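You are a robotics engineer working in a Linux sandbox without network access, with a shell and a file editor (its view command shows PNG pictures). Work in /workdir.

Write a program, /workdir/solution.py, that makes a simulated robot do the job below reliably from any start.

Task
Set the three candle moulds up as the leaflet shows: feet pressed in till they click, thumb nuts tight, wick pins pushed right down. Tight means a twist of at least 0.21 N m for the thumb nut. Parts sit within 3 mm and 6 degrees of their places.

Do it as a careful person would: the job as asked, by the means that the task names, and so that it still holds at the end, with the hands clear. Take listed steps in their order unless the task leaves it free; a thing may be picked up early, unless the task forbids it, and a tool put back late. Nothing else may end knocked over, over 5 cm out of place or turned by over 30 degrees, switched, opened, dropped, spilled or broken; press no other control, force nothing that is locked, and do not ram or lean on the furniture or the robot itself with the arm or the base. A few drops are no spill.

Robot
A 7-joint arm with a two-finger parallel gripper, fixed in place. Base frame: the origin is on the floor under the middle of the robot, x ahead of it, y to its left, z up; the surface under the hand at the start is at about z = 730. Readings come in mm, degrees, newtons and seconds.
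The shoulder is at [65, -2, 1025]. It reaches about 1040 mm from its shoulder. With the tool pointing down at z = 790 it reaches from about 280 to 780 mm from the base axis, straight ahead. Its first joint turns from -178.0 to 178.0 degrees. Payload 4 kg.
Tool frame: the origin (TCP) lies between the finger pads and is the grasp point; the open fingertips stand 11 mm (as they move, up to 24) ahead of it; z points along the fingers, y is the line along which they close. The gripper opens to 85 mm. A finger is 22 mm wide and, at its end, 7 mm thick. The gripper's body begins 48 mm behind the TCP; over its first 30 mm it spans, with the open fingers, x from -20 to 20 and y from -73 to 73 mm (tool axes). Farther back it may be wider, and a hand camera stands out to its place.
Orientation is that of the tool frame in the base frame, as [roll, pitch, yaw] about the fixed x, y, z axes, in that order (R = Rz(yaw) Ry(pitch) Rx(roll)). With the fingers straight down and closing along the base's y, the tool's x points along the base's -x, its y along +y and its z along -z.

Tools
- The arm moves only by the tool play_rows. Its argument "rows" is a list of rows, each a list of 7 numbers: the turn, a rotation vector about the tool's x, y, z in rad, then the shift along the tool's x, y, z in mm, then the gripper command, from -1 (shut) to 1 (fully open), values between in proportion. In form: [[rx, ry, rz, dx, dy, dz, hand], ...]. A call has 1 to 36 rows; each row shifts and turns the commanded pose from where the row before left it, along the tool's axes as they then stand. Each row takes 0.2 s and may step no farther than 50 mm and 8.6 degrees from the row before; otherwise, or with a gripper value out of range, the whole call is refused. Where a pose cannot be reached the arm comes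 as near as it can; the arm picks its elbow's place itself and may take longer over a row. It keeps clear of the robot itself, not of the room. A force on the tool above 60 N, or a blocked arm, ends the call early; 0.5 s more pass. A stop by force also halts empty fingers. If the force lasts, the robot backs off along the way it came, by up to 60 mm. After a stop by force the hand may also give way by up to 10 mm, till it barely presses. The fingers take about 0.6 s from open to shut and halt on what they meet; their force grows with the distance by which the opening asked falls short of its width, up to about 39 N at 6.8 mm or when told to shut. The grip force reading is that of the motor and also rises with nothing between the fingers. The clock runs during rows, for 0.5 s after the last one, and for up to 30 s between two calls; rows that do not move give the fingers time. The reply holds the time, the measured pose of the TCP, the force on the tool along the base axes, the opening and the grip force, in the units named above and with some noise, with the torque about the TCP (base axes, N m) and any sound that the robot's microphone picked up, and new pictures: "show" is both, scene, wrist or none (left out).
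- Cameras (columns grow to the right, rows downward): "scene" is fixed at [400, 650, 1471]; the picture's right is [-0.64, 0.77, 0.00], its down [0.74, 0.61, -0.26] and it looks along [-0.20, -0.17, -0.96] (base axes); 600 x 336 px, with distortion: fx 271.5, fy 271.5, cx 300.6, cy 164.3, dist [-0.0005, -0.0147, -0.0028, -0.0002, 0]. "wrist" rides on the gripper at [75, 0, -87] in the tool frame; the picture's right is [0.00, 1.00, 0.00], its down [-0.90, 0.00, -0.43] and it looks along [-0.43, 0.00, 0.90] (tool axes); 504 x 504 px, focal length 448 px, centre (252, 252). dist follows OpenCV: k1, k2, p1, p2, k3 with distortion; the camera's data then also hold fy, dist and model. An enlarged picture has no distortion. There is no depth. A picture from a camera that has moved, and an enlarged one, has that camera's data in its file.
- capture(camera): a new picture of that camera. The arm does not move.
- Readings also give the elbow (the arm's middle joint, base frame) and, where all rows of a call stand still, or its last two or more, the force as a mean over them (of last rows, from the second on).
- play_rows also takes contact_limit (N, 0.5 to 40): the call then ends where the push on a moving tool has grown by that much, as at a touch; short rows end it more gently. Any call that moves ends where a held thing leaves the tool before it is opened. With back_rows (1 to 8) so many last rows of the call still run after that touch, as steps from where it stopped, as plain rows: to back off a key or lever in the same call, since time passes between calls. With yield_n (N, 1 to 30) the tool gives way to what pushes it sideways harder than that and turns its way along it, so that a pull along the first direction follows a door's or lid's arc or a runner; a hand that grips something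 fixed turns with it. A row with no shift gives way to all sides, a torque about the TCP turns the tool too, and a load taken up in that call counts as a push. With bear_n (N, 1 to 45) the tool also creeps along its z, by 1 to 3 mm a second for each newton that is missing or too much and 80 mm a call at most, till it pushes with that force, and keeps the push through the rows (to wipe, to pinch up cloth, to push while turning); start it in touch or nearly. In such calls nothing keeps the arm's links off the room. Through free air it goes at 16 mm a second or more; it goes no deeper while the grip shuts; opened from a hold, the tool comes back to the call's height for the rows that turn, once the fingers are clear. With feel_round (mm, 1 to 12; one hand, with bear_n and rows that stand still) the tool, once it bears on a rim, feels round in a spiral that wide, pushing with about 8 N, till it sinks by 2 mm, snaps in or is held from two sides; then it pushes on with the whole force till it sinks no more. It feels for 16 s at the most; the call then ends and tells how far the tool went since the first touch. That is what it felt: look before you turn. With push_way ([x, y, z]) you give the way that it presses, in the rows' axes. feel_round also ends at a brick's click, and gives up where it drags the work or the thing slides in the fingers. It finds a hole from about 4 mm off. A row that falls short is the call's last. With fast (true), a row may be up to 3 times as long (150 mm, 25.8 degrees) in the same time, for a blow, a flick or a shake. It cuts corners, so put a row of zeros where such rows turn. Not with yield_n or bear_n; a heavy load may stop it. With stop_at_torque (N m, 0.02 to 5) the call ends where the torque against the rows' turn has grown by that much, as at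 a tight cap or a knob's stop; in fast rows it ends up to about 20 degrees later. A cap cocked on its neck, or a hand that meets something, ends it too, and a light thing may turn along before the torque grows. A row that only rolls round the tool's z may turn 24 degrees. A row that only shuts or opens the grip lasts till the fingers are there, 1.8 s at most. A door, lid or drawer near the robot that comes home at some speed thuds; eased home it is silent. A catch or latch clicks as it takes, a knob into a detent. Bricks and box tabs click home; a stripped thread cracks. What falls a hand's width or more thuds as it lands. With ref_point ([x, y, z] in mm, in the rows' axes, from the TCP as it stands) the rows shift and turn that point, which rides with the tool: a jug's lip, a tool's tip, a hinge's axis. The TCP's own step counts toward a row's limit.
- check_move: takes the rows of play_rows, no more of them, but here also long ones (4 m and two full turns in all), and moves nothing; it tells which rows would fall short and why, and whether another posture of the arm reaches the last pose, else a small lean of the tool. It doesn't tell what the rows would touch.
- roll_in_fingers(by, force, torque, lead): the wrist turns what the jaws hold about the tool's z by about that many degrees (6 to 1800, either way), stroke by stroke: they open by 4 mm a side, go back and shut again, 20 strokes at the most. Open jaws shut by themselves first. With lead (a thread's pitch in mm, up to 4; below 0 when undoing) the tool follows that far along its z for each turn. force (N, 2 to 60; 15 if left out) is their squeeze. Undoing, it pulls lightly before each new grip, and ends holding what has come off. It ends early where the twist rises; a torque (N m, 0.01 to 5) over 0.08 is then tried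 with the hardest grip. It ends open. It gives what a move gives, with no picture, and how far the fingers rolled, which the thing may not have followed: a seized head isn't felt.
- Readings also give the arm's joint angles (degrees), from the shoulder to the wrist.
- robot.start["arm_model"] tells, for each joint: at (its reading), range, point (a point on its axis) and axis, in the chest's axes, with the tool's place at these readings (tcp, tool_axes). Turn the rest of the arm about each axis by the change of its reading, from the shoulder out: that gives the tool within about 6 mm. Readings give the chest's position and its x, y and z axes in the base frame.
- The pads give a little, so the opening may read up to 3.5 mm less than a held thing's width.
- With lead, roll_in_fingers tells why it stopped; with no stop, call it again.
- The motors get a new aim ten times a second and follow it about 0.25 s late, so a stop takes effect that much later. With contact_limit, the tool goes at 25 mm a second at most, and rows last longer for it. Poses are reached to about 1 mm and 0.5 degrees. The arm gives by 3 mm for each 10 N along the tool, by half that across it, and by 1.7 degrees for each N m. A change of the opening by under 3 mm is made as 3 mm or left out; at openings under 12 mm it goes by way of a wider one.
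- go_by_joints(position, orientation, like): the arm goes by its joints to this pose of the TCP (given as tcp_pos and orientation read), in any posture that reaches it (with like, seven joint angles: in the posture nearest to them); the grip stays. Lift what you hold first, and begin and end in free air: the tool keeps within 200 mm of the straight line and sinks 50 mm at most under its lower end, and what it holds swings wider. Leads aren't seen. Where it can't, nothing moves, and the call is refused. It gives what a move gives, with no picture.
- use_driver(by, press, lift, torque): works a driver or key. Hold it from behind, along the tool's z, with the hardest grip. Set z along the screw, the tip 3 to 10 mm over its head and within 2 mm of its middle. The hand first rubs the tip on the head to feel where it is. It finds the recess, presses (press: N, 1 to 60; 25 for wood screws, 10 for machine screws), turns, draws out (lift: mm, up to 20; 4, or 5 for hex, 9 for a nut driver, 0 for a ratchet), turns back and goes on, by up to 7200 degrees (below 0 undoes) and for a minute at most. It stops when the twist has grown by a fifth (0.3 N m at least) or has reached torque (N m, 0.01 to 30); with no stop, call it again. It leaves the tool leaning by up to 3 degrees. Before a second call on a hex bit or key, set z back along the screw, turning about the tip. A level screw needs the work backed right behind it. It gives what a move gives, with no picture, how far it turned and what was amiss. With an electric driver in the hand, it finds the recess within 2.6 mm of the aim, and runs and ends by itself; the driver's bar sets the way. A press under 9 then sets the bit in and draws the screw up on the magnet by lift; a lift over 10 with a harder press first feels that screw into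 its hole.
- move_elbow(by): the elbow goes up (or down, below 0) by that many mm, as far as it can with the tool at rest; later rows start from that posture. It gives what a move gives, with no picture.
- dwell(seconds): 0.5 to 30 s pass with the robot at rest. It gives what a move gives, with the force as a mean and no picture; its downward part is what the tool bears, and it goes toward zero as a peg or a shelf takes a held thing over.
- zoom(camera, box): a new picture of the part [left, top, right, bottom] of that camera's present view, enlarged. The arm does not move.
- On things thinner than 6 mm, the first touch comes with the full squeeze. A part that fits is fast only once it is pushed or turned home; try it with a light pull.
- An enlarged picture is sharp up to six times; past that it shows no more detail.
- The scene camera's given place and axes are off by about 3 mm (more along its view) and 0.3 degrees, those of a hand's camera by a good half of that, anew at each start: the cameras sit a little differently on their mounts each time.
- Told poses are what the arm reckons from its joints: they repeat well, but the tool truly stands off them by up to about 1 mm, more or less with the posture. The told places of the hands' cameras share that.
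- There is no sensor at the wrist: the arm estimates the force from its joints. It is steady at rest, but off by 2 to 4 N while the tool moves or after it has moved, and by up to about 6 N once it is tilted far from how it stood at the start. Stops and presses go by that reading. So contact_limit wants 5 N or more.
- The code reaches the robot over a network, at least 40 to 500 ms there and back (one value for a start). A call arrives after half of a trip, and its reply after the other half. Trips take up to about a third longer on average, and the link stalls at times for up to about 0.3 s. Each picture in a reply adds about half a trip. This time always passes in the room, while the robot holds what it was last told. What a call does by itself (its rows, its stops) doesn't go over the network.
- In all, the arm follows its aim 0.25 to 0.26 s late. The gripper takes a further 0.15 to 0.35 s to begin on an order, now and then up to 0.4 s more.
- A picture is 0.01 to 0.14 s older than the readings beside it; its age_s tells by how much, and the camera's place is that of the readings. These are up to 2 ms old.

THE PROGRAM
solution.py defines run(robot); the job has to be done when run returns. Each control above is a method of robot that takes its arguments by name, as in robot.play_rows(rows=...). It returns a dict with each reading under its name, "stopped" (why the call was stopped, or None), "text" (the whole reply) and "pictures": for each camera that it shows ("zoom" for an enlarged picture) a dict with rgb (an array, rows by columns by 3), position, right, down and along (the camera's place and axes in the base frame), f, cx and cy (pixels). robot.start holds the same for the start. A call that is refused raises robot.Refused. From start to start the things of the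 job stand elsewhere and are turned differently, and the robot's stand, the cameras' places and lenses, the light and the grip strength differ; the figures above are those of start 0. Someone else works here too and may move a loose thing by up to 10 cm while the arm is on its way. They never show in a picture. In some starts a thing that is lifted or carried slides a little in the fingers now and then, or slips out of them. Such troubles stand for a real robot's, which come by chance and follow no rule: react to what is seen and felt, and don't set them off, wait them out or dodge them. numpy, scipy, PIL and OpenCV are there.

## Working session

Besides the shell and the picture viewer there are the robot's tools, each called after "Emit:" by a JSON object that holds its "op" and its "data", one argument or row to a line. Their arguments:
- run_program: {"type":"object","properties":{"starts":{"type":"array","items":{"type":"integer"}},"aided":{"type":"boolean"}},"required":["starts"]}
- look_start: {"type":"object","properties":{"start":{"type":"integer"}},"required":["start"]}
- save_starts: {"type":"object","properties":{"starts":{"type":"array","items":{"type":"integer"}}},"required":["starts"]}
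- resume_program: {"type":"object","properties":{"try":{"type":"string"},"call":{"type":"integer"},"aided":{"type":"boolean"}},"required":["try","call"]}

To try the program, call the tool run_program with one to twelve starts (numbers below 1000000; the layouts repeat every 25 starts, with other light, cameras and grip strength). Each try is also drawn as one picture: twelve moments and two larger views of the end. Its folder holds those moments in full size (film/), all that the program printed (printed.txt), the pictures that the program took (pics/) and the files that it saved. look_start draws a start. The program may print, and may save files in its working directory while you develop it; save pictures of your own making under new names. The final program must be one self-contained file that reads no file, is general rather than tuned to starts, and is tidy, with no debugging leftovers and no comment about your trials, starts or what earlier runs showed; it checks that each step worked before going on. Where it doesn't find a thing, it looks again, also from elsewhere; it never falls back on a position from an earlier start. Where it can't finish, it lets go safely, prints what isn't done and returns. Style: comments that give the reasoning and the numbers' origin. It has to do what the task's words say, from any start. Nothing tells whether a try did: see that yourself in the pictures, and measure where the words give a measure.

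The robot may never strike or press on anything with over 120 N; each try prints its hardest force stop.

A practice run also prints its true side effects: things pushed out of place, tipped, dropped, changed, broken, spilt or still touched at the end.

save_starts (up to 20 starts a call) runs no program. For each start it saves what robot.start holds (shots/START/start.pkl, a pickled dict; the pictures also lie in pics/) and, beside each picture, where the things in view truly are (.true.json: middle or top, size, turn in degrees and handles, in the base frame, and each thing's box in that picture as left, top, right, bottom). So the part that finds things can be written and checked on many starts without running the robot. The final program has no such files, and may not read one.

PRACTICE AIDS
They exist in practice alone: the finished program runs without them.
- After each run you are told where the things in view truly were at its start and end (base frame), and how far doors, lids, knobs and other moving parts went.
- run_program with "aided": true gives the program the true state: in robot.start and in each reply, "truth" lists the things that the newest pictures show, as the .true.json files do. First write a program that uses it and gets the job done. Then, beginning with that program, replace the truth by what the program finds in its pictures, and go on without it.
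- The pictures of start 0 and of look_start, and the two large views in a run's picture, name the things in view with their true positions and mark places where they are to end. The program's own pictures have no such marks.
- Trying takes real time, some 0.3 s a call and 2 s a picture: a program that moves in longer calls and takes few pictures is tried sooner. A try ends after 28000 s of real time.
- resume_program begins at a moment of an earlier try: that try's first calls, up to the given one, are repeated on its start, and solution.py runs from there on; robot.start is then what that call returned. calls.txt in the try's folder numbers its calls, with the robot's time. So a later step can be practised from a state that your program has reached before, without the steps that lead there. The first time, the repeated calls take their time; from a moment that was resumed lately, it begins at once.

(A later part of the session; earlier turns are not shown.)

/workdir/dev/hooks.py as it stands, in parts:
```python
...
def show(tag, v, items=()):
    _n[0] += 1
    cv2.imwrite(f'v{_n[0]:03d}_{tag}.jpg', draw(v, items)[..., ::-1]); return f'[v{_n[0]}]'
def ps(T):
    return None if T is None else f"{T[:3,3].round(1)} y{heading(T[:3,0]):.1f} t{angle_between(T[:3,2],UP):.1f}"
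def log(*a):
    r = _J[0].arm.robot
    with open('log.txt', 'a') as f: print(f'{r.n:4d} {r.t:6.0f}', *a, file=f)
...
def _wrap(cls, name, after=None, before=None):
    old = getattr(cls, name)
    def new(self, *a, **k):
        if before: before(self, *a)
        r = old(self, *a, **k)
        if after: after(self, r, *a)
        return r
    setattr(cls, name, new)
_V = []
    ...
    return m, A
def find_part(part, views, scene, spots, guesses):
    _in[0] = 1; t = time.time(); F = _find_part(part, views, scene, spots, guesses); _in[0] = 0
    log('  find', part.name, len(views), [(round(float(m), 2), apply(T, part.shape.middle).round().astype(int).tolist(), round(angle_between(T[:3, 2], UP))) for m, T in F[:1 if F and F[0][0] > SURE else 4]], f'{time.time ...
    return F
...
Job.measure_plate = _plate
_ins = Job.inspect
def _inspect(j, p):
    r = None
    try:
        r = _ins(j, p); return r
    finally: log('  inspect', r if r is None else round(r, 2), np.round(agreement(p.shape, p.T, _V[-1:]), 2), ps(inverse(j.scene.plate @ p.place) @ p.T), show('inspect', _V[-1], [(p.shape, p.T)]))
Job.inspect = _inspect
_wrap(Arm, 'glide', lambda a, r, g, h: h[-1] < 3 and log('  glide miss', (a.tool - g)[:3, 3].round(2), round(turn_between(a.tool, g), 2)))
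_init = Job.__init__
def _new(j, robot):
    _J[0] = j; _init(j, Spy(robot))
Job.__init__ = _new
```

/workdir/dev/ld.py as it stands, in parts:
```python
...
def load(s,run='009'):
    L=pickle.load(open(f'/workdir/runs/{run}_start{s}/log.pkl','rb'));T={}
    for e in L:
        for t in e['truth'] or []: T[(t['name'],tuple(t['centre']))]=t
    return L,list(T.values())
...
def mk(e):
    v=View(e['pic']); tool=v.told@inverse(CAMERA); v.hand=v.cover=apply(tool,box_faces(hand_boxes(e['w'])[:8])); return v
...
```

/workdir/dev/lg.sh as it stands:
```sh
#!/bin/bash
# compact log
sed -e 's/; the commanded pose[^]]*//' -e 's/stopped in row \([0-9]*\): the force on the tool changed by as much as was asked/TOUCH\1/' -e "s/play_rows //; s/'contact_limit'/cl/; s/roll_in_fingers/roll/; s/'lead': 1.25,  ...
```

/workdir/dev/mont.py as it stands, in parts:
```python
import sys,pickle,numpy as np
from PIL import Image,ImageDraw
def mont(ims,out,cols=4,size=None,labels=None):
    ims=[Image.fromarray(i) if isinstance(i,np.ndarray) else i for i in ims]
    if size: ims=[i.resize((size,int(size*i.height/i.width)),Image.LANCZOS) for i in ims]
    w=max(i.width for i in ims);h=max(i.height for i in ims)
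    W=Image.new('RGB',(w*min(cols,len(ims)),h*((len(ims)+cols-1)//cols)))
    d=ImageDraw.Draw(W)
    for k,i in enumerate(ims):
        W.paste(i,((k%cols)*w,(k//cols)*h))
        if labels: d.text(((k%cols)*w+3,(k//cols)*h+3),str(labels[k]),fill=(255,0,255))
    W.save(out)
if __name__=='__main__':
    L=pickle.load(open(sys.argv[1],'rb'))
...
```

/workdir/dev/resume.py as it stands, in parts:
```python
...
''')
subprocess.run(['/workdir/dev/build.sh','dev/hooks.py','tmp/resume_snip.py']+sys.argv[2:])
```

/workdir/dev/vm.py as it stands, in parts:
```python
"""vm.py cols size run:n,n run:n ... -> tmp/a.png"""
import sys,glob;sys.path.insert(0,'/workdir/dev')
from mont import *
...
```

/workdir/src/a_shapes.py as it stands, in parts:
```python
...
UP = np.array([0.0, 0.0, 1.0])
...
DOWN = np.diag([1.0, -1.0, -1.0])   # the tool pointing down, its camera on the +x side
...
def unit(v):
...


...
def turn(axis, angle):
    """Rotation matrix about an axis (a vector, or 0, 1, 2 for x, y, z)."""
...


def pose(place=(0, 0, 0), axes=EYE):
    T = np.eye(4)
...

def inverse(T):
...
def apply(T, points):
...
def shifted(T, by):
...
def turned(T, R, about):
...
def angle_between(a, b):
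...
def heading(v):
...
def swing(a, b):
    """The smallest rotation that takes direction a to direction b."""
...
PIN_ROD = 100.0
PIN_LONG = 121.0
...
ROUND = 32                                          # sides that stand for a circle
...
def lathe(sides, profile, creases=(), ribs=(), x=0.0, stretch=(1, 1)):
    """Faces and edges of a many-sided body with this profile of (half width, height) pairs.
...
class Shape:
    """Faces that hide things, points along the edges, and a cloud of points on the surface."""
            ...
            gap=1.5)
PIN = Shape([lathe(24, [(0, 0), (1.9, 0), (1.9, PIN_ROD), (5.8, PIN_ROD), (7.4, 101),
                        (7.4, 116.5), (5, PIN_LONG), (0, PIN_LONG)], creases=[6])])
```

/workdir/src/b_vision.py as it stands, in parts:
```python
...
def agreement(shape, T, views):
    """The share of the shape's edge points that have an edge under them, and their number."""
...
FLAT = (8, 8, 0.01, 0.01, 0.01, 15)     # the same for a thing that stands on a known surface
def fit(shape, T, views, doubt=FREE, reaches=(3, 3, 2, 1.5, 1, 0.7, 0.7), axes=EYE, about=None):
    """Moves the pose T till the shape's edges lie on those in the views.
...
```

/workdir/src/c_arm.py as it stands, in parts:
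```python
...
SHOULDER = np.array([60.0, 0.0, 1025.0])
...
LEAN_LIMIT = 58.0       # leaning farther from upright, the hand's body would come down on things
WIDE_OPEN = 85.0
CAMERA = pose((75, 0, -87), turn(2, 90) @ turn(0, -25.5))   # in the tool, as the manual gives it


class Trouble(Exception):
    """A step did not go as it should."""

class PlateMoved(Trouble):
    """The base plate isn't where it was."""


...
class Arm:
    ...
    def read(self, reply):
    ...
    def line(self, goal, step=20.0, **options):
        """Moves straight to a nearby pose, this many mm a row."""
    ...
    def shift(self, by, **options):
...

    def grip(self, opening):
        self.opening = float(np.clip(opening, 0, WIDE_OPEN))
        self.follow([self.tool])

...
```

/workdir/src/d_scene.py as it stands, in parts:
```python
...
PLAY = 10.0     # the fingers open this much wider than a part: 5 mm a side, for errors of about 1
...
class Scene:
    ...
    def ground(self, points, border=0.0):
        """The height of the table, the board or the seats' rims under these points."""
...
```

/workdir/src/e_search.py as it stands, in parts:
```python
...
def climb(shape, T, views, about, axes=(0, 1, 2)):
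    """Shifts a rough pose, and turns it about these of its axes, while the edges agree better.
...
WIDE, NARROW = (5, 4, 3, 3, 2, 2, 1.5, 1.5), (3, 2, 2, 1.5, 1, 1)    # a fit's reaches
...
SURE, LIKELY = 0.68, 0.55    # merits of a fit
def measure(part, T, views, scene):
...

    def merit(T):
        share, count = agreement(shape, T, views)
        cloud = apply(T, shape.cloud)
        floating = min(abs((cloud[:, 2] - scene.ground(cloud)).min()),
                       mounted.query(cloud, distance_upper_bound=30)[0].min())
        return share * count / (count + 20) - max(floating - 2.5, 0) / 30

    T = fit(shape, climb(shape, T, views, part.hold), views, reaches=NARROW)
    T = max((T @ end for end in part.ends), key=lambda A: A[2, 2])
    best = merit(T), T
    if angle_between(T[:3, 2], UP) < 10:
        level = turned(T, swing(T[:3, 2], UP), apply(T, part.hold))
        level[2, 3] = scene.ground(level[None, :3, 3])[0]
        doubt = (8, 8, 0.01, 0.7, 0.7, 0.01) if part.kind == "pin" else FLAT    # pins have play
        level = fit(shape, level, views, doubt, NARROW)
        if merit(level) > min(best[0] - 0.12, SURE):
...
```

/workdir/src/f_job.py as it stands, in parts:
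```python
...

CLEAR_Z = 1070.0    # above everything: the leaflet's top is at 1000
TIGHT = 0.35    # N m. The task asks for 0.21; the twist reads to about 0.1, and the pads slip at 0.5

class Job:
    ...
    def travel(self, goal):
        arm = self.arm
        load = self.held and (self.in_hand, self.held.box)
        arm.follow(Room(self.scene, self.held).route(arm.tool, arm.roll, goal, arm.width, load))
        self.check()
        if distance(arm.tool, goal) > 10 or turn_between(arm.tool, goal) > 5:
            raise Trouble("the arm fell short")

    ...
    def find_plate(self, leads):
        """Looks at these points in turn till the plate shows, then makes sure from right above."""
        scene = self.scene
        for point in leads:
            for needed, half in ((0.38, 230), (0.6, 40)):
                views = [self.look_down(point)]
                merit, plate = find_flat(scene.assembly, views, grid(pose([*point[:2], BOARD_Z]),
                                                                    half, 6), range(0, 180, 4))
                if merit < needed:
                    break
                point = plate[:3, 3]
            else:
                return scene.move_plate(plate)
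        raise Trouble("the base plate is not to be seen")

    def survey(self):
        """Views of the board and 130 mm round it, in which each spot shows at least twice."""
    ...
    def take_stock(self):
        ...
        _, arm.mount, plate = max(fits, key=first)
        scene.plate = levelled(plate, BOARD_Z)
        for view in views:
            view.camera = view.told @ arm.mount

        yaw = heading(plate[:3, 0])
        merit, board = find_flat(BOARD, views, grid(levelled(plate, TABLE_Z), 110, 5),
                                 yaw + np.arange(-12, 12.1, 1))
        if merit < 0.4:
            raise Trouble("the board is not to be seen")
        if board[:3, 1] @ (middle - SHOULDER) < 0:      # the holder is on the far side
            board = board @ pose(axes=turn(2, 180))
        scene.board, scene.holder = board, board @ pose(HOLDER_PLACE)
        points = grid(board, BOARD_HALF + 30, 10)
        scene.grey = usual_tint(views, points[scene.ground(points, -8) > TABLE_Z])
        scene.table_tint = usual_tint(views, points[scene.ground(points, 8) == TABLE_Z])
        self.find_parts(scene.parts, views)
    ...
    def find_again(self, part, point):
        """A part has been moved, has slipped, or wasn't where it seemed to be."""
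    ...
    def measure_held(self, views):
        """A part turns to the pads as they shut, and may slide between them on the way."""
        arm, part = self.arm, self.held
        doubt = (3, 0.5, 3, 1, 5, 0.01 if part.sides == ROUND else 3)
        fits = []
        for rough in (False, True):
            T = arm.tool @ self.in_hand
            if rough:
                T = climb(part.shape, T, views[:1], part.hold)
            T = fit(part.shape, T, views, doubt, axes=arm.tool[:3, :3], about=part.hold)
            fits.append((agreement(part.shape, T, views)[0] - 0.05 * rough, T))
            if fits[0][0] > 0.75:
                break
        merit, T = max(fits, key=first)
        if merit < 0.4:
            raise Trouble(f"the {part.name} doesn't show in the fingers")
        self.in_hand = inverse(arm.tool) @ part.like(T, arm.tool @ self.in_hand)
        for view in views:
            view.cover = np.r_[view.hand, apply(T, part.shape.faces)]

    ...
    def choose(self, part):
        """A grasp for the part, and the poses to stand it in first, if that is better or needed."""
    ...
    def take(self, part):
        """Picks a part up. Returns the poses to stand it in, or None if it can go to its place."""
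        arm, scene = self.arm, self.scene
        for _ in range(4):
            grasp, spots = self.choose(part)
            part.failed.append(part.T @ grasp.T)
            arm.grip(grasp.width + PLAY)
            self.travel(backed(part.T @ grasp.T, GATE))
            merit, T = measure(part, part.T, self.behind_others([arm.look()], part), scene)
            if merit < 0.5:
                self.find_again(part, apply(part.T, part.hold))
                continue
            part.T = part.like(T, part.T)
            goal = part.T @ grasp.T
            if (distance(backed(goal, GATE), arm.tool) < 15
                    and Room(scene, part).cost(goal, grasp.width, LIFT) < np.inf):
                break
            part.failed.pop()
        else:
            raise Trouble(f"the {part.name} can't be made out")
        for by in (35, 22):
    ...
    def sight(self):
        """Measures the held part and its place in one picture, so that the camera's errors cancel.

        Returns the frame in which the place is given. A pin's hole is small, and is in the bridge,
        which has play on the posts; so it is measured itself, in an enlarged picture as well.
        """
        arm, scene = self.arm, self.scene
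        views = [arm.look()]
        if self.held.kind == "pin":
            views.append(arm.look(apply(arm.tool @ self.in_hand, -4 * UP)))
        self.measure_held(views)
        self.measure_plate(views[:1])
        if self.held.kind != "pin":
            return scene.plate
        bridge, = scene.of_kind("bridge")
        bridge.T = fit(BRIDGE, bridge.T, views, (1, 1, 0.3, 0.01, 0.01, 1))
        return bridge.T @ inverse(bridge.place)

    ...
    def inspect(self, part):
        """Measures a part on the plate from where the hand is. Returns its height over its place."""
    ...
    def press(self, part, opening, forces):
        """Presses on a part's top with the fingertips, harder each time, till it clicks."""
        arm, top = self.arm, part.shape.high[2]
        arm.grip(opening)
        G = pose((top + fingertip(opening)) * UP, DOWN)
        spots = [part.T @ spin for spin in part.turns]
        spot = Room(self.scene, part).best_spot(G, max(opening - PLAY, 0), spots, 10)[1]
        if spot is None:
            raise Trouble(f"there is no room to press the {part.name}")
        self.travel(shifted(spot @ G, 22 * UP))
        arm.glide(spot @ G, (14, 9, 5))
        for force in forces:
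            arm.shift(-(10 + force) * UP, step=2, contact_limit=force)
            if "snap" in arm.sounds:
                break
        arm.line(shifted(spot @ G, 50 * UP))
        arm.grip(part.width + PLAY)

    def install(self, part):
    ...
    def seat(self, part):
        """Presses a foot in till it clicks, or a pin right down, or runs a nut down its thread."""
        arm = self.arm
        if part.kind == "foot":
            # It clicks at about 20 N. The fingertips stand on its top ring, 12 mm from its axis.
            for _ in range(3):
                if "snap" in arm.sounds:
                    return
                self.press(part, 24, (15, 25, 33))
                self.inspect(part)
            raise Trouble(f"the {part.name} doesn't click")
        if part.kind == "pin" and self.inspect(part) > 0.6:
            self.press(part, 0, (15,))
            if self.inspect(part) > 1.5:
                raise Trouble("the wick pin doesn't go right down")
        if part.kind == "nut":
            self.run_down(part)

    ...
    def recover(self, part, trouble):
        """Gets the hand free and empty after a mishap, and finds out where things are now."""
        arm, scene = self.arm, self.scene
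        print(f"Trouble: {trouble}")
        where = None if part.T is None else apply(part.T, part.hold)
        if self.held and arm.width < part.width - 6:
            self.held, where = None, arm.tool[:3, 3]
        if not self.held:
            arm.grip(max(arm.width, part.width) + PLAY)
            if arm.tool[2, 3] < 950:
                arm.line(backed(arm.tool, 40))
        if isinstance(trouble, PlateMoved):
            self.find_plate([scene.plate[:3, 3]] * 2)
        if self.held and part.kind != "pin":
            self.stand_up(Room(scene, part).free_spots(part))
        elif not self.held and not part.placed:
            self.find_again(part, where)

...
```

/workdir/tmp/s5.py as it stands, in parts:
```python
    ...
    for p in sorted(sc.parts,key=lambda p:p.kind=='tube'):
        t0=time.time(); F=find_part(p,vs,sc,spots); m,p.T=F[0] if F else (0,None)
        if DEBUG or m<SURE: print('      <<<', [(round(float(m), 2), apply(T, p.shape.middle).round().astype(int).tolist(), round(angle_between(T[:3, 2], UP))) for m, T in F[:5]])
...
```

View /workdir/tmp/a.png

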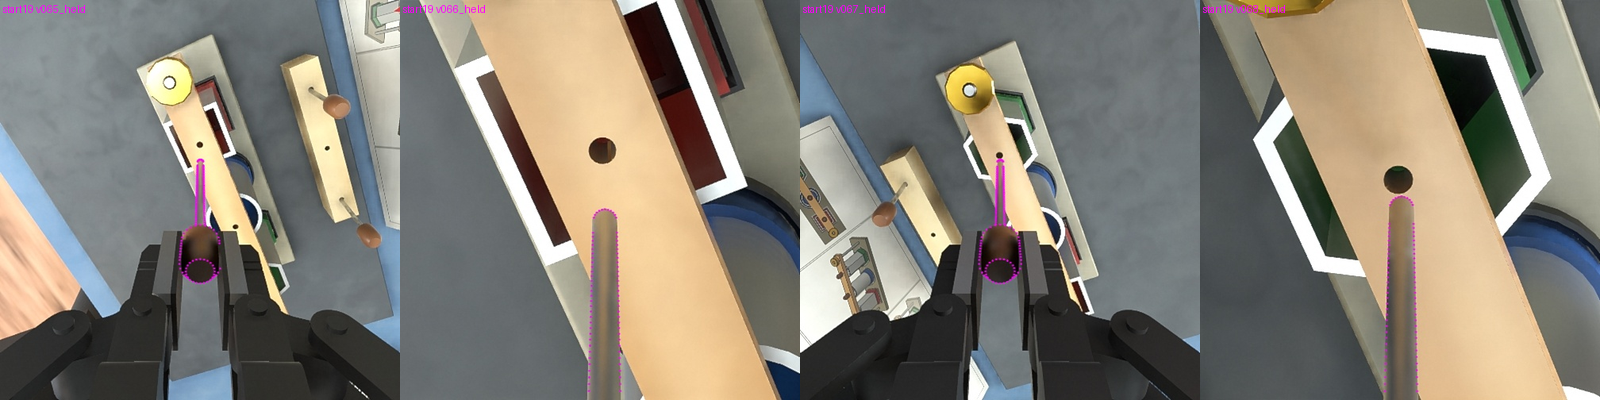

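```bash
cd /workdir; ls runs/025_start19/pics | grep -B2 -A1 '510_zoom.json' ; ls runs/025_start10/pics | grep zoom.png; cat > tmp/p6.py <<'E'
exec(open('dev/ld.py').read())
def pic(f,w):
    j=json.load(open(f+'.json')); j['rgb']=np.array(Image.open(f+'.png').convert('RGB')); return mk(dict(pic=j,w=w))
def pin(r): return Shape([lathe(24, [(0, 0), (r, 0), (r, PIN_ROD), (5.8, PIN_ROD), (7.4, 101),(7.4, 116.5), (5, PIN_LONG), (0, PIN_LONG)], creases=[6])])
for run in ('025_start19','025_start10'):
  st=pickle.load(open(sorted(glob.glob(f'runs/{run}/state_*pin.pkl'))[0],'rb'))
  for z in sorted(glob.glob(f'runs/{run}/pics/*zoom.png'))[:2]:
    n=int(z.split('/')[-1][:3]); vs=[pic(f'runs/{run}/pics/{n-1}_wrist',14.8),pic(z[:-4],14.8)]
    tool=vs[0].told@inverse(CAMERA)
    for v in vs: v.camera=v.told@st['mount']; v.hand=v.cover=vs[0].hand
    G=pose([0,0,113+18.3],DOWN)
    for r in (1.9,1.95,2.0,2.05):
        T=tool@inverse(G); o=[]
        for k in range(6):
            T=fit(pin(r),T,vs,(3,.5,3,1,5,.01),axes=tool[:3,:3],about=[0,0,111])
        H=inverse(tool)@T
        T2=fit(pin(r),tool@inverse(G),vs,(.5,.5,3,1,5,.01),axes=tool[:3,:3],about=[0,0,111]);H2=inverse(tool)@T2
        print(run,n,r,apply(H,[0,0,113]),apply(H,[0,0,0]),round(agreement(pin(r),T,vs)[0],2),'|',apply(H2,[0,0,113]),apply(H2,[0,0,0]),round(agreement(pin(r),T2,vs)[0],2))
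E
python tmp/p6.py
```

```text
509_wrist.json
509_wrist.png
510_zoom.json
510_zoom.png
512_zoom.png
517_zoom.png
025_start19 510 1.9 [ 1.06  0.05 17.18] [ -1.83   0.4  130.14] 0.88 | [ 0.2   0.05 18.39] [ -2.24   0.41 131.36] 0.88
025_start19 510 1.95 [ 0.56 -0.   17.88] [ -2.14   0.4  130.85] 0.87 | [ 0.13  0.   18.46] [ -2.34   0.4  131.43] 0.87
025_start19 510 2.0 [ 0.1  -0.01 18.51] [ -2.43   0.4  131.48] 0.86 | [ 0.06 -0.01 18.57] [ -2.45   0.4  131.54] 0.86
025_start19 510 2.05 [-1.38  0.01 20.5 ] [ -3.19   0.39 133.49] 0.82 | [-0.03 -0.03 18.69] [ -2.57   0.4  131.66] 0.85
025_start19 515 1.9 [ 1.37  0.01 16.75] [ -1.8    0.32 129.71] 0.92 | [ 0.26 -0.01 18.28] [ -2.31   0.33 131.25] 0.9
025_start19 515 1.95 [ 0.74 -0.02 17.62] [ -2.17   0.33 130.59] 0.92 | [ 0.17 -0.02 18.4 ] [ -2.43   0.33 131.37] 0.9
025_start19 515 2.0 [ 0.16 -0.03 18.42] [ -2.52   0.33 131.39] 0.91 | [ 0.06 -0.02 18.55] [ -2.57   0.33 131.52] 0.91
025_start19 515 2.05 [-1.16 -0.01 20.16] [ -3.19   0.33 133.14] 0.88 | [-0.06 -0.01 18.71] [ -2.69   0.32 131.68] 0.9
025_start10 512 1.9 [-7.12 -0.29 27.29] [ -1.02   0.94 140.12] 0.52 | [-0.16  0.07 18.56] [ -0.81   0.23 131.55] 0.48
025_start10 512 1.95 [-7.89 -0.3  28.45] [ -1.52   0.95 141.27] 0.52 | [-0.21 -0.03 18.5 ] [ -2.44   0.38 131.48] 0.5
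025_start10 512 2.0 [-8.81 -0.3  29.84] [ -1.9    0.96 142.62] 0.51 | [-0.29 -0.1  18.69] [  0.96   0.58 131.69] 0.41
025_start10 512 2.05 [-9.56 -0.26 30.92] [ -2.56   0.87 143.7 ] 0.51 | [-0.25  0.01 18.7 ] [  0.12   0.21 131.7 ] 0.41
025_start10 517 1.9 [-9.41 -0.26 30.79] [  0.31   0.82 143.37] 0.5 | [-0.24 -0.2  18.73] [  3.43   0.37 131.67] 0.38
025_start10 517 1.95 [-9.74 -0.26 31.32] [  0.11   0.84 143.89] 0.49 | [-0.23 -0.2  18.89] [  3.43   0.35 131.83] 0.37
025_start10 517 2.0 [-10.07  -0.25  31.83] [ -0.18   0.85 144.39] 0.46 | [-0.3  -0.32 18.92] [ -0.93   0.56 131.91] 0.46
025_start10 517 2.05 [-10.46  -0.22  32.45] [ -0.42   0.73 145.  ] 0.44 | [-0.34 -0.23 18.84] [  2.98   0.24 131.79] 0.37
```

```bash
cd /workdir; cat > dev/ed.py <<'E'
class Ed:
    def __init__(s,p): s.p='/workdir/'+p; s.s=open(s.p).read()
    def __enter__(s): return s
    def __exit__(s,t,*a):
        if t is None: open(s.p,'w').write(s.s)
    def __call__(s,a,b):
        assert s.s.count(a)==1,(s.s.count(a),a); s.s=s.s.replace(a,b)
    def span(s,a,b,new):
        assert s.s.count(a)==1,(s.s.count(a),a)
        i=s.s.index(a); j=s.s.index(b,i+len(a)) if b else len(s.s); s.s=s.s[:i]+new+s.s[j:]
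E
python - <<'E'
import sys; sys.path.insert(0,'/workdir/dev')
from ed import Ed
with Ed('src/a_shapes.py') as r:
    r('(0, 0), (1.9, 0), (1.9, PIN_ROD)','(0, 0), (2, 0), (2, PIN_ROD)')
with Ed('src/e_search.py') as r:
    r.span('''    T = fit(shape, climb(shape, T, views, part.hold), views''','def find_part','''    def stood(T):
        T = turned(T, swing(T[:3, 2], UP), apply(T, part.hold))
        T[2, 3] = scene.ground(T[None, :3, 3])[0]
        doubt = (8, 8, 0.01, 0.7, 0.7, 0.01) if part.kind == "pin" else FLAT    # pins have play
        return fit(shape, T, views, doubt, NARROW)

    near = fit(shape, T, views, (2, 2, 1, 3, 3, 5), NARROW)
    far = fit(shape, climb(shape, T, views, part.hold), views, reaches=NARROW)
    near, far = (max((A @ end for end in part.ends), key=lambda A: A[2, 2]) for A in (near, far))
    # One view hardly tells a small part's tilt, so there the guess is given some credit.
    near, far = (merit(near), near), (merit(far), far)
    best = near if near[0] + 0.08 * (len(views) == 1) > far[0] else far
    upright = [stood(A) for _, A in (near, far) if angle_between(A[:3, 2], UP) < 10]
    share, T = max([(merit(A), A) for A in upright], key=first, default=(-1, None))
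    return (max(share, best[0]), T) if share > min(best[0] - 0.12, SURE) else best


''')
with Ed('src/c_arm.py') as r:
    r('''class PlateMoved(Trouble):''','''class FellShort(Trouble):
    """The arm didn't get to a pose that should be in its reach."""


class PlateMoved(Trouble):''')
    r('''    def grip(self, opening):''','''    def untangle(self):
        """The elbow may swing aside till the wrist meets its stops. This brings it up again."""
        ahead = float(heading(self.tool[:3, 3] - SHOULDER))
        place = SHOULDER + turn(2, ahead) @ [420, 0, CLEAR_Z - SHOULDER[2]]
        self.read(self.robot.go_by_joints(position=place.tolist(), orientation=[180, 0, ahead],
                                          like=[ahead, 15, 0, 90, 0, 75, 0]))

    def grip(self, opening):''')
    r('''WIDE_OPEN = 85.0
''','''WIDE_OPEN = 85.0
CLEAR_Z = 1070.0        # above everything: the leaflet's top is at 1000
''')
with Ed('src/f_job.py') as r:
    r('''CLEAR_Z = 1070.0    # above everything: the leaflet's top is at 1000
''','')
    r('raise Trouble("the arm fell short")','raise FellShort("the arm fell short")')
    r.span('''        doubt = (3, 0.5, 3, 1, 5,''','''        if merit < 0.4:''','''        expected = arm.tool @ self.in_hand
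        along, closing = expected[:3, 2], arm.tool[:3, 1]
        aside = unit(np.cross(closing, along))
        axes = np.c_[aside, np.cross(along, aside), along]
        # One camera hardly tells how far off a thin pin is; but a pin only slides along itself.
        thin = part.kind == "pin"
        doubt = (0.5 if thin else 3, 0.5, 3, 1, 5, 0.01 if part.sides == ROUND else 3)

        def fitted(T):
            T = fit(part.shape, T, views, doubt, axes=axes, about=part.hold)
            return agreement(part.shape, T, views)[0], T

        merit, T = fitted(expected)
        if merit < 0.8:
            slides = [axes @ [x, 0, z] for x in ([0] if thin else [0, -4, 4]) for z in range(-12, 7, 3)]
            guesses = [shifted(expected, slide) for slide in slides]
            guesses += [] if thin else [climb(part.shape, expected, views, part.hold)]
            better = max(map(fitted, guesses), key=first)
            if better[0] > merit + 0.05:
                merit, T = better
''')
    r('''        return bridge.T @ inverse(bridge.place)''','''        return bridge.like(bridge.T, scene.plate) @ inverse(bridge.place)''')
    r('''        for _ in range(4):
            grasp, spots = self.choose(part)''','''        needed = 0.5
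        for _ in range(5):
            grasp, spots = self.choose(part)''')
    r('''            if merit < 0.5:
                self.find_again(part, apply(part.T, part.hold))
                continue
''','''            if merit < needed:
                before = apply(part.T, part.hold)
                self.find_again(part, before)
                if np.linalg.norm(apply(part.T, part.hold) - before) < 3:
                    needed = 0.3    # it is there, but shows badly from so near
                part.failed.pop()
                continue
''')
    r('''        """Presses on a part's top with the fingertips, harder each time, till it clicks."""
''','''        """Presses on a part's top with the fingertips, harder each time, till it clicks.

        Returns how far above its place the part was felt to stand.
        """
''')
    r('''        arm.line(shifted(spot @ G, 50 * UP))
        arm.grip(part.width + PLAY)
''','''        height = (arm.tool - spot @ G)[2, 3]
        arm.line(shifted(spot @ G, 50 * UP))
        arm.grip(part.width + PLAY)
        return height
''')
    r('''        if part.kind == "pin" and self.inspect(part) > 0.6:
            self.press(part, 0, (15,))
            if self.inspect(part) > 1.5:
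                raise Trouble("the wick pin doesn't go right down")
''','''        if part.kind == "pin" and abs(self.press(part, 0, (12,))) > 1.5:
            self.inspect(part)
            raise Trouble("the wick pin doesn't go right down")
''')
    r('''        if isinstance(trouble, PlateMoved):''','''        if isinstance(trouble, FellShort):
            arm.shift(max(CLEAR_Z - arm.tool[2, 3], 0) * UP)
            if arm.tool[2, 3] > 980:    # on that way the tool may sink by 50 mm
                arm.untangle()
        if isinstance(trouble, PlateMoved):''')
    r('''        if not self.held:
            arm.grip(max(arm.width, part.width) + PLAY)
''','''        if not self.held:
            arm.grip(max(arm.width, part.width + PLAY))
''')
with Ed('dev/hooks.py') as r:
    r.span('_ins = Job.inspect','Job.inspect = _inspect','''_ins = Job.inspect
_ag = agreement; _A = [None]
def agreement(shape, T, views):
    a = _ag(shape, T, views); _A[0] = a, T; return a
def _inspect(j, p):
    r = None
    try:
        r = _ins(j, p); return r
    finally:
        a, T = _A[0]; log('  inspect', r if r is None else round(r, 2), np.round(a, 2), ps(inverse(j.scene.plate @ p.place) @ T), show('inspect', _V[-1], [(p.shape, T)]))
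_wrap(Job, 'press', lambda j, r, *a: log('  pressed', round(r, 2)))
''')
E
dev/build.sh dev/hooks.py; sed -i 's/F=find_part(p,vs,sc,spots)/F=find_part(p,vs,sc,spots,sc.haunts(p))/' tmp/s5.py; time bash tmp/all5.sh
```

```text
== 0 [-0.05  0.03] [  0.82 605.  ]
0.82/0.4s 0.86/0.3s 0.82/0.2s 0.98/6.2s 0.77/0.2s 0.79/0.2s 0.79/0.2s 0.79/0.1s 0.71/0.0s 0.84/2.6s 0.89/0.6s 0.86/1.8s 
== 1 [-0.05  0.02] [  0.83 605.  ]
0.84/0.5s 0.90/0.2s 0.86/0.2s 0.97/5.9s 0.81/0.2s 0.84/0.2s 0.79/0.2s 0.76/0.1s 0.71/0.0s 0.75/2.4s 0.81/0.8s 0.75/12.0s 
== 2 [-0.07  0.05] [  0.71 611.  ]
0.88/0.5s 0.86/0.3s 0.89/0.3s 0.98/6.4s 0.74/0.2s 0.74/0.2s 0.82/0.3s 0.80/0.2s 0.78/0.1s 0.82/13.2s 0.82/0.7s 0.82/1.7s 
== 4 [-0.03 -0.01] [  0.78 616.  ]
0.89/0.6s 0.87/0.4s 0.84/0.5s 0.97/5.8s 0.79/0.2s 0.77/0.3s 0.84/0.3s 0.78/0.2s 0.78/0.1s 0.92/3.0s 0.78/0.7s 0.90/1.8s 
== 5 [-0.07  0.06] [  0.82 597.  ]
0.81/0.5s 0.90/0.3s 0.86/0.3s 0.97/5.9s 0.85/0.2s 0.81/0.2s 0.80/0.2s 0.78/0.1s 0.71/0.0s 0.76/13.5s 0.79/0.6s 0.83/1.7s 
== 9 [-0.03  0.02] [  0.76 600.  ]
0.83/0.4s 0.84/0.3s 0.88/0.3s 0.97/6.1s 0.69/0.3s 0.75/0.2s 0.81/0.3s 0.77/0.2s 0.76/0.1s 0.81/2.6s       <<< [(0.53, [309, 36, 754], 88), (0.52, [309, 36, 753], 87), (0.51, [309, 36, 753], 88), (0.46, [245, 37, 754], 86), (0.46, [245, 37, 754], 86)]
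  round tube      m 0.53 err 4.1 tilt 88/90 16.2s <<<<<<
0.80/1.8s 
== 14 [-0.06  0.05] [  0.81 620.  ]
0.81/0.5s 0.88/0.3s 0.83/0.4s 0.98/5.9s 0.84/0.2s 0.76/0.2s 0.82/0.3s 0.81/0.2s 0.75/0.1s 0.86/2.6s 0.86/0.7s 0.85/15.4s 
== 16 [-0.06  0.05] [  0.84 626.  ]
0.82/0.4s 0.87/0.2s 0.88/0.2s 0.97/5.3s 0.81/0.2s 0.76/0.2s 0.84/0.3s 0.78/0.1s 0.71/0.0s 0.92/3.1s 0.87/0.7s 0.70/1.8s 
== 17 [-0.04  0.03] [  0.82 605.  ]
0.84/0.4s 0.89/0.2s 0.87/0.2s 0.97/5.5s 0.83/0.2s 0.81/0.2s 0.82/0.3s 0.82/0.2s 0.77/0.1s 0.84/2.4s 0.88/0.6s 0.86/11.6s 
== 18 [-0.04  0.03] [  0.64 634.  ]
0.71/0.3s 0.86/0.3s 0.82/0.3s 0.96/6.1s 0.79/0.4s 0.76/0.3s 0.80/0.3s 0.75/0.2s 0.74/0.1s 0.75/2.8s 0.81/0.7s 0.80/15.2s 
== 20 [-0.03  0.03] [  0.74 611.  ]
0.83/0.4s 0.85/0.2s 0.87/0.3s 0.98/5.6s 0.82/0.2s   thumb nut       m 0.79 err 1.9 tilt 7/0 0.2s <<<<<<
0.80/0.2s 0.80/0.1s 0.69/0.0s 0.86/3.0s 0.69/11.5s 0.82/12.1s 
== 22 [-0.05  0.04] [  0.78 626.  ]
0.83/0.3s 0.85/0.4s 0.78/0.2s 0.98/5.8s 0.88/0.2s 0.78/0.2s 0.84/0.2s 0.81/0.1s 0.71/0.0s 0.83/2.5s 0.82/0.7s       <<< [(0.53, [391, -239, 779], 4), (0.5, [380, -237, 776], 12), (0.5, [698, -318, 758], 84), (0.5, [698, -318, 758], 84), (0.49, [698, -319, 754], 84)]
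  six-sided tube  m 0.53 err 9.8 tilt 4/14 17.1s <<<<<<
real	2m46.425s
user	5m5.731s
sys	0m0.538s
```

Emit:
{"op": "run_program", "data": {
  "starts": [1,2,14,18,20,22]
}}

```text
start 1: the program ran to its end; ended at 1251 s after 585 calls; force stops 0; side effects: none; picture: runs/026_start1/film.png
truly, at the start (base frame, mm): square mould tube middle [590.0, 100.0, 779.0], turned -48.0 degrees; wick pin middle [604.0, 430.0, 799.0], turned -90.0 degrees; round mould tube middle [458.0, 176.0, 779.0], turned 16.0 degrees; wick pin middle [604.0, 371.0, 799.0], turned -90.0 degrees; six-sided mould tube middle [407.0, 17.0, 754.0], turned 6.0 degrees; wick pin middle [604.0, 309.0, 799.0], turned -90.0 degrees; wick bridge middle [398.0, 370.0, 746.0], turned -90.0 degrees; square mould foot middle [501.0, 624.0, 753.0], turned -161.0 degrees; round mould foot middle [390.0, 648.0, 753.0], turned -101.0 degrees; six-sided mould foot middle [325.0, 376.0, 753.0], turned 168.0 degrees; thumb nut middle [354.0, 516.0, 747.0], turned 25.0 degrees; thumb nut middle [335.0, 300.0, 747.0], turned -90.0 degrees; mould base plate middle [500.0, 370.0, 809.0], turned -90.0 degrees; candle mould board middle [470.0, 370.0, 754.0], turned -90.0 degrees
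truly, at the end (base frame, mm): square mould tube middle [501.0, 445.0, 808.0], turned 0.0 degrees; wick pin middle [501.0, 370.0, 822.0], turned 123.0 degrees; round mould tube middle [501.0, 370.0, 808.0], turned 4.0 degrees; wick pin middle [501.0, 444.0, 822.0], turned -86.0 degrees; six-sided mould tube middle [501.0, 295.0, 808.0], turned -30.0 degrees; wick pin middle [501.0, 294.0, 822.0], turned 89.0 degrees; wick bridge middle [501.0, 370.0, 855.0], turned -90.0 degrees; square mould foot middle [501.0, 445.0, 765.0], turned -90.0 degrees; round mould foot middle [501.0, 370.0, 765.0], turned -98.0 degrees; six-sided mould foot middle [500.0, 295.0, 765.0], turned -150.0 degrees; thumb nut middle [500.0, 246.0, 870.0], turned 130.0 degrees; mould base plate middle [501.0, 370.0, 809.0], turned -90.0 degrees; candle mould board middle [470.0, 370.0, 754.0], turned -90.0 degrees; candle mould leaflet middle [810.0, 389.0, 863.0], turned -86.0 degrees; candle tin lid middle [730.0, 110.0, 737.0], turned -90.0 degrees
Trouble: there is no room to set the round foot down
The moulds are set up.

start 2: the program ran to its end; ended at 1316 s after 615 calls; force stops 0; side effects: none; picture: runs/026_start2/film.png
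truly, at the start (base frame, mm): square mould tube middle [340.0, 17.0, 751.0], turned -162.0 degrees; wick pin middle [554.0, 430.0, 799.0], turned -90.0 degrees; round mould tube middle [419.0, 169.0, 779.0], turned 166.0 degrees; wick pin middle [554.0, 371.0, 799.0], turned -90.0 degrees; six-sided mould tube middle [257.0, 309.0, 779.0], turned -74.0 degrees; wick pin middle [554.0, 309.0, 799.0], turned -90.0 degrees; wick bridge middle [348.0, 370.0, 746.0], turned -90.0 degrees; square mould foot middle [442.0, 557.0, 753.0], turned -54.0 degrees; round mould foot middle [443.0, 652.0, 753.0], turned -156.0 degrees; six-sided mould foot middle [360.0, 643.0, 753.0], turned -107.0 degrees; thumb nut middle [242.0, 466.0, 742.0], turned -110.0 degrees; thumb nut middle [259.0, 216.0, 747.0], turned -90.0 degrees
truly, at the end (base frame, mm): square mould tube middle [451.0, 446.0, 808.0], turned 90.0 degrees; wick pin middle [451.0, 370.0, 822.0], turned 85.0 degrees; round mould tube middle [451.0, 370.0, 808.0], turned -123.0 degrees; wick pin middle [452.0, 446.0, 822.0], turned 161.0 degrees; six-sided mould tube middle [451.0, 295.0, 808.0], turned -30.0 degrees; wick pin middle [450.0, 296.0, 822.0], turned -68.0 degrees; wick bridge middle [451.0, 370.0, 855.0], turned -90.0 degrees; square mould foot middle [451.0, 445.0, 765.0], turned -90.0 degrees; round mould foot middle [451.0, 370.0, 765.0], turned -103.0 degrees; six-sided mould foot middle [450.0, 295.0, 765.0], turned 30.0 degrees; thumb nut middle [450.0, 246.0, 870.0], turned 74.0 degrees; thumb nut middle [451.0, 494.0, 870.0], turned 142.0 degrees; mould base plate middle [451.0, 370.0, 809.0], turned -90.0 degrees; candle mould board middle [420.0, 370.0, 754.0], turned -90.0 degrees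; candle mould leaflet middle [768.0, 379.0, 863.0], turned -85.0 degrees; candle tin lid middle [680.0, 110.0, 737.0], turned -90.0 degrees
Trouble: the wick pin doesn't go in
The moulds are set up.

start 14: the program ran to its end; ended at 151 s after 71 calls; force stops 0; side effects: none; picture: runs/026_start14/film.png
truly, at the start (base frame, mm): square mould tube middle [585.0, 133.0, 779.0], turned -151.0 degrees; wick pin middle [554.0, 430.0, 799.0], turned -90.0 degrees; round mould tube middle [494.0, 113.0, 779.0], turned -116.0 degrees; wick pin middle [554.0, 371.0, 799.0], turned -90.0 degrees; six-sided mould tube middle [351.0, 62.0, 776.0], turned 81.0 degrees; wick pin middle [554.0, 309.0, 799.0], turned -90.0 degrees; wick bridge middle [348.0, 370.0, 746.0], turned -90.0 degrees; square mould foot middle [420.0, 595.0, 753.0], turned -90.0 degrees; round mould foot middle [499.0, 629.0, 753.0], turned 76.0 degrees; six-sided mould foot middle [331.0, 563.0, 753.0], turned 127.0 degrees; thumb nut middle [266.0, 477.0, 747.0], turned 18.0 degrees; thumb nut middle [241.0, 307.0, 741.0], turned -116.0 degrees; candle mould board middle [420.0, 370.0, 754.0], turned -90.0 degrees; mould base plate middle [450.0, 370.0, 809.0], turned -90.0 degrees
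truly, at the end (base frame, mm): square mould tube middle [585.0, 133.0, 779.0], turned -151.0 degrees; wick pin middle [554.0, 430.0, 799.0], turned -90.0 degrees; round mould tube middle [494.0, 113.0, 779.0], turned -116.0 degrees; wick pin middle [554.0, 371.0, 799.0], turned -90.0 degrees; wick pin middle [554.0, 309.0, 799.0], turned -90.0 degrees; wick bridge middle [348.0, 370.0, 746.0], turned -90.0 degrees; square mould foot middle [504.0, 549.0, 753.0], turned -134.0 degrees; round mould foot middle [499.0, 629.0, 753.0], turned 76.0 degrees; six-sided mould foot middle [331.0, 563.0, 753.0], turned 127.0 degrees; thumb nut middle [266.0, 477.0, 747.0], turned 18.0 degrees; mould base plate middle [450.0, 370.0, 809.0], turned -90.0 degrees; candle mould board middle [420.0, 370.0, 754.0], turned -90.0 degrees
Trouble: the square foot slipped out
Trouble: there is no room to take the square foot
Trouble: there is no room to take the square foot
Trouble: there is no room to take the square foot
Trouble: there is no room to take the square foot
Trouble: there is no room to take the square foot
Giving up: there is no room to take the square foot.
Not done: fit the square foot, fit the round foot, fit the six-sided foot, fit the square tube, fit the round tube, fit the six-sided tube, fit the bridge, fit the thumb nut, fit the thumb nut, fit the wick pin, fit the wick pin, fit the wick pin, tighten the thumb nuts.

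start 18: the program ran to its end; ended at 1464 s after 646 calls; force stops 0; side effects: none; picture: runs/026_start18/film.png
truly, at the start (base frame, mm): square mould tube middle [608.0, 229.0, 779.0], turned 3.0 degrees; wick pin middle [604.0, 480.0, 799.0], turned -90.0 degrees; round mould tube middle [391.0, 297.0, 779.0], turned -172.0 degrees; wick pin middle [604.0, 421.0, 799.0], turned -90.0 degrees; six-sided mould tube middle [330.0, 111.0, 775.0], turned -147.0 degrees; wick pin middle [604.0, 359.0, 799.0], turned -90.0 degrees; wick bridge middle [290.0, 346.0, 742.0], turned -90.0 degrees; square mould foot middle [345.0, 722.0, 751.0], turned -33.0 degrees; round mould foot middle [329.0, 546.0, 753.0], turned 89.0 degrees; six-sided mould foot middle [400.0, 436.0, 753.0], turned -83.0 degrees; thumb nut middle [394.0, 508.0, 747.0], turned 140.0 degrees; thumb nut middle [335.0, 350.0, 747.0], turned -90.0 degrees; mould base plate middle [500.0, 420.0, 809.0], turned -90.0 degrees; candle mould board middle [470.0, 420.0, 754.0], turned -90.0 degrees; leaf cloth middle [634.0, -12.0, 751.0], its own corners [[535.0, 0.0, 740.0], [623.0, 21.0, 731.0], [789.0, 51.0, 740.0], [634.0, -122.0, 732.0]], 28% lying open
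truly, at the end (base frame, mm): square mould tube middle [501.0, 495.0, 808.0], turned 90.0 degrees; wick pin middle [501.0, 346.0, 822.0], turned -90.0 degrees; round mould tube middle [501.0, 420.0, 808.0], turned -107.0 degrees; wick pin middle [501.0, 496.0, 822.0], turned -117.0 degrees; six-sided mould tube middle [500.0, 345.0, 808.0], turned -150.0 degrees; wick pin middle [501.0, 421.0, 822.0], turned -1.0 degrees; wick bridge middle [501.0, 421.0, 855.0], turned -90.0 degrees; square mould foot middle [501.0, 495.0, 765.0], turned -90.0 degrees; round mould foot middle [501.0, 420.0, 765.0], turned 41.0 degrees; six-sided mould foot middle [501.0, 345.0, 765.0], turned -90.0 degrees; thumb nut middle [501.0, 544.0, 870.0], turned 107.0 degrees; thumb nut middle [501.0, 296.0, 870.0], turned 151.0 degrees; mould base plate middle [501.0, 420.0, 809.0], turned -90.0 degrees; candle mould board middle [470.0, 420.0, 754.0], turned -90.0 degrees; candle mould leaflet middle [767.0, 467.0, 863.0], turned -86.0 degrees; candle tin lid middle [730.0, 160.0, 737.0], turned -90.0 degrees
Trouble: the wick pin doesn't go in
The moulds are set up.

start 20: the program ran to its end; ended at 1292 s after 572 calls; force stops 0; side effects: none; picture: runs/026_start20/film.png
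truly, at the start (base frame, mm): square mould tube middle [534.0, 328.0, 779.0], turned -69.0 degrees; wick pin middle [270.0, 604.0, 799.0], turned 0.0 degrees; round mould tube middle [687.0, 340.0, 754.0], turned 89.0 degrees; wick pin middle [329.0, 604.0, 799.0], turned 0.0 degrees; six-sided mould tube middle [652.0, 664.0, 754.0], turned 131.0 degrees; wick pin middle [391.0, 604.0, 799.0], turned 0.0 degrees; wick bridge middle [330.0, 398.0, 746.0], turned 0.0 degrees; square mould foot middle [122.0, 510.0, 753.0], turned 156.0 degrees; round mould foot middle [198.0, 326.0, 753.0], turned -99.0 degrees; six-sided mould foot middle [106.0, 587.0, 753.0], turned -180.0 degrees; thumb nut middle [286.0, 331.0, 747.0], turned -64.0 degrees; thumb nut middle [476.0, 309.0, 747.0], turned -93.0 degrees; mould base plate middle [330.0, 500.0, 809.0], turned 0.0 degrees; candle mould board middle [330.0, 470.0, 754.0], turned 0.0 degrees; folded yellow t-shirt middle [-105.0, 681.0, 761.0], turned 1.0 degrees; folded yellow t-shirt middle [-97.0, 680.0, 740.0], turned -1.0 degrees
truly, at the end (base frame, mm): square mould tube middle [255.0, 501.0, 808.0], turned -90.0 degrees; wick pin middle [405.0, 500.0, 822.0], turned 31.0 degrees; round mould tube middle [330.0, 500.0, 808.0], turned -70.0 degrees; wick pin middle [255.0, 500.0, 822.0], turned 7.0 degrees; six-sided mould tube middle [406.0, 500.0, 808.0], turned -60.0 degrees; wick pin middle [331.0, 500.0, 822.0], turned 33.0 degrees; wick bridge middle [330.0, 501.0, 855.0], turned 0.0 degrees; square mould foot middle [255.0, 500.0, 765.0], turned 0.0 degrees; round mould foot middle [330.0, 500.0, 765.0], turned -149.0 degrees; six-sided mould foot middle [405.0, 500.0, 765.0], turned -120.0 degrees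; thumb nut middle [454.0, 500.0, 870.0], turned -174.0 degrees; thumb nut middle [206.0, 500.0, 870.0], turned -156.0 degrees; mould base plate middle [330.0, 500.0, 809.0], turned 0.0 degrees; candle mould board middle [330.0, 470.0, 754.0], turned 0.0 degrees; candle mould leaflet middle [277.0, 813.0, 863.0], turned 9.0 degrees; candle tin lid middle [590.0, 730.0, 737.0], turned 0.0 degrees
The moulds are set up.

start 22: the program ran to its end; ended at 1198 s after 549 calls; force stops 0; side effects: none; picture: runs/026_start22/film.png
truly, at the start (base frame, mm): square mould tube middle [634.0, -187.0, 779.0], turned -144.0 degrees; wick pin middle [704.0, 130.0, 799.0], turned -90.0 degrees; round mould tube middle [612.0, -117.0, 779.0], turned -81.0 degrees; wick pin middle [704.0, 71.0, 799.0], turned -90.0 degrees; six-sided mould tube middle [394.0, -231.0, 774.0], turned -164.0 degrees; wick pin middle [704.0, 9.0, 799.0], turned -90.0 degrees; wick bridge middle [507.0, 24.0, 746.0], turned -80.0 degrees; square mould foot middle [410.0, 67.0, 753.0], turned -138.0 degrees; round mould foot middle [591.0, 368.0, 751.0], turned -88.0 degrees; six-sided mould foot middle [392.0, 334.0, 751.0], turned -42.0 degrees; thumb nut middle [390.0, 220.0, 741.0], turned 177.0 degrees; thumb nut middle [437.0, -35.0, 747.0], turned -45.0 degrees; mould base plate middle [600.0, 70.0, 809.0], turned -90.0 degrees; candle mould board middle [570.0, 70.0, 754.0], turned -90.0 degrees
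truly, at the end (base frame, mm): square mould tube middle [601.0, 145.0, 808.0], turned 0.0 degrees; wick pin middle [600.0, 146.0, 822.0], turned -88.0 degrees; round mould tube middle [600.0, 70.0, 808.0], turned -48.0 degrees; wick pin middle [601.0, -4.0, 822.0], turned -91.0 degrees; six-sided mould tube middle [600.0, -5.0, 808.0], turned -90.0 degrees; wick pin middle [601.0, 70.0, 822.0], turned -96.0 degrees; wick bridge middle [601.0, 71.0, 855.0], turned 90.0 degrees; square mould foot middle [601.0, 145.0, 765.0], turned 180.0 degrees; round mould foot middle [601.0, 70.0, 765.0], turned -69.0 degrees; six-sided mould foot middle [601.0, -5.0, 765.0], turned 30.0 degrees; thumb nut middle [600.0, -54.0, 870.0], turned 50.0 degrees; thumb nut middle [601.0, 194.0, 870.0], turned 102.0 degrees; mould base plate middle [601.0, 70.0, 809.0], turned -90.0 degrees; candle mould board middle [570.0, 70.0, 754.0], turned -90.0 degrees; candle mould leaflet middle [895.0, 135.0, 863.0], turned -83.0 degrees; candle tin lid middle [830.0, -190.0, 737.0], turned -90.0 degrees
The moulds are set up.
```

```bash
cd /workdir; for s in 1 2 14 18 20 22; do echo "#### $s"; dev/lg.sh 026_start$s | grep -E 'TROUBLE|pop|thud|crack' | cut -c1-170; dev/lg.sh 026_start$s | grep == | tail -1; done
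```

```text
#### 1
 73 157 !! TROUBLE Trouble(there is no room to set the round foot down) hover:1420 < put_in:1463 < install:1534 < finish:1656 < attend_to:1644
 537 1178 == wick pin [606. 309.1 739. ] y-90.4 t0.9 real 930s
#### 2
 520 1151 !! TROUBLE Trouble(the wick pin doesnt go in) put_in:1481 < install:1534 < finish:1656 < attend_to:1644
 579 1252 == wick pin [555. 307.8 739. ] y-90.0 t1.0 real 960s
#### 14
 39 89 !! TROUBLE Trouble(the square foot slipped out) check:1194 < travel:1202 < hover:1421 < put_in:1463 < install:1534 < finish:1656 < attend_to:1644
 45 98 !! TROUBLE Trouble(there is no room to take the square foot) choose:1371 < take:1380 < install:1528 < finish:1656 < attend_to:1644
 50 109 !! TROUBLE Trouble(there is no room to take the square foot) choose:1371 < take:1380 < install:1528 < finish:1656 < attend_to:1644
 55 119 !! TROUBLE Trouble(there is no room to take the square foot) choose:1371 < take:1380 < install:1528 < finish:1656 < attend_to:1644
 60 129 !! TROUBLE Trouble(there is no room to take the square foot) choose:1371 < take:1380 < install:1528 < finish:1656 < attend_to:1644
 65 138 !! TROUBLE Trouble(there is no room to take the square foot) choose:1371 < take:1380 < install:1528 < finish:1656 < attend_to:1644
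 29 53 == square foot [419.1 594.6 739. ] y0.1 t0.0 real 78s
#### 18
 415 1045 * roll {by: 450, torque: 0.2} [500.7, 295.2, 891.7] F [-1.8, 0.4, 0.7] w 29.2 [heard: pop, fingers rolled: 107.0, strokes: 3, stopped: it has come off its threa
 556 1302 !! TROUBLE Trouble(the wick pin doesnt go in) put_in:1481 < install:1534 < finish:1656 < attend_to:1644
 611 1399 == wick pin [605.5 478.7 739. ] y-90.4 t0.9 real 1101s
#### 20
 537 1238 == wick pin [270. 604.8 739. ] y-0.4 t0.6 real 1013s
#### 22
 514 1145 == wick pin [705.9 70.4 739. ] y-89.7 t1.0 real 908s
```

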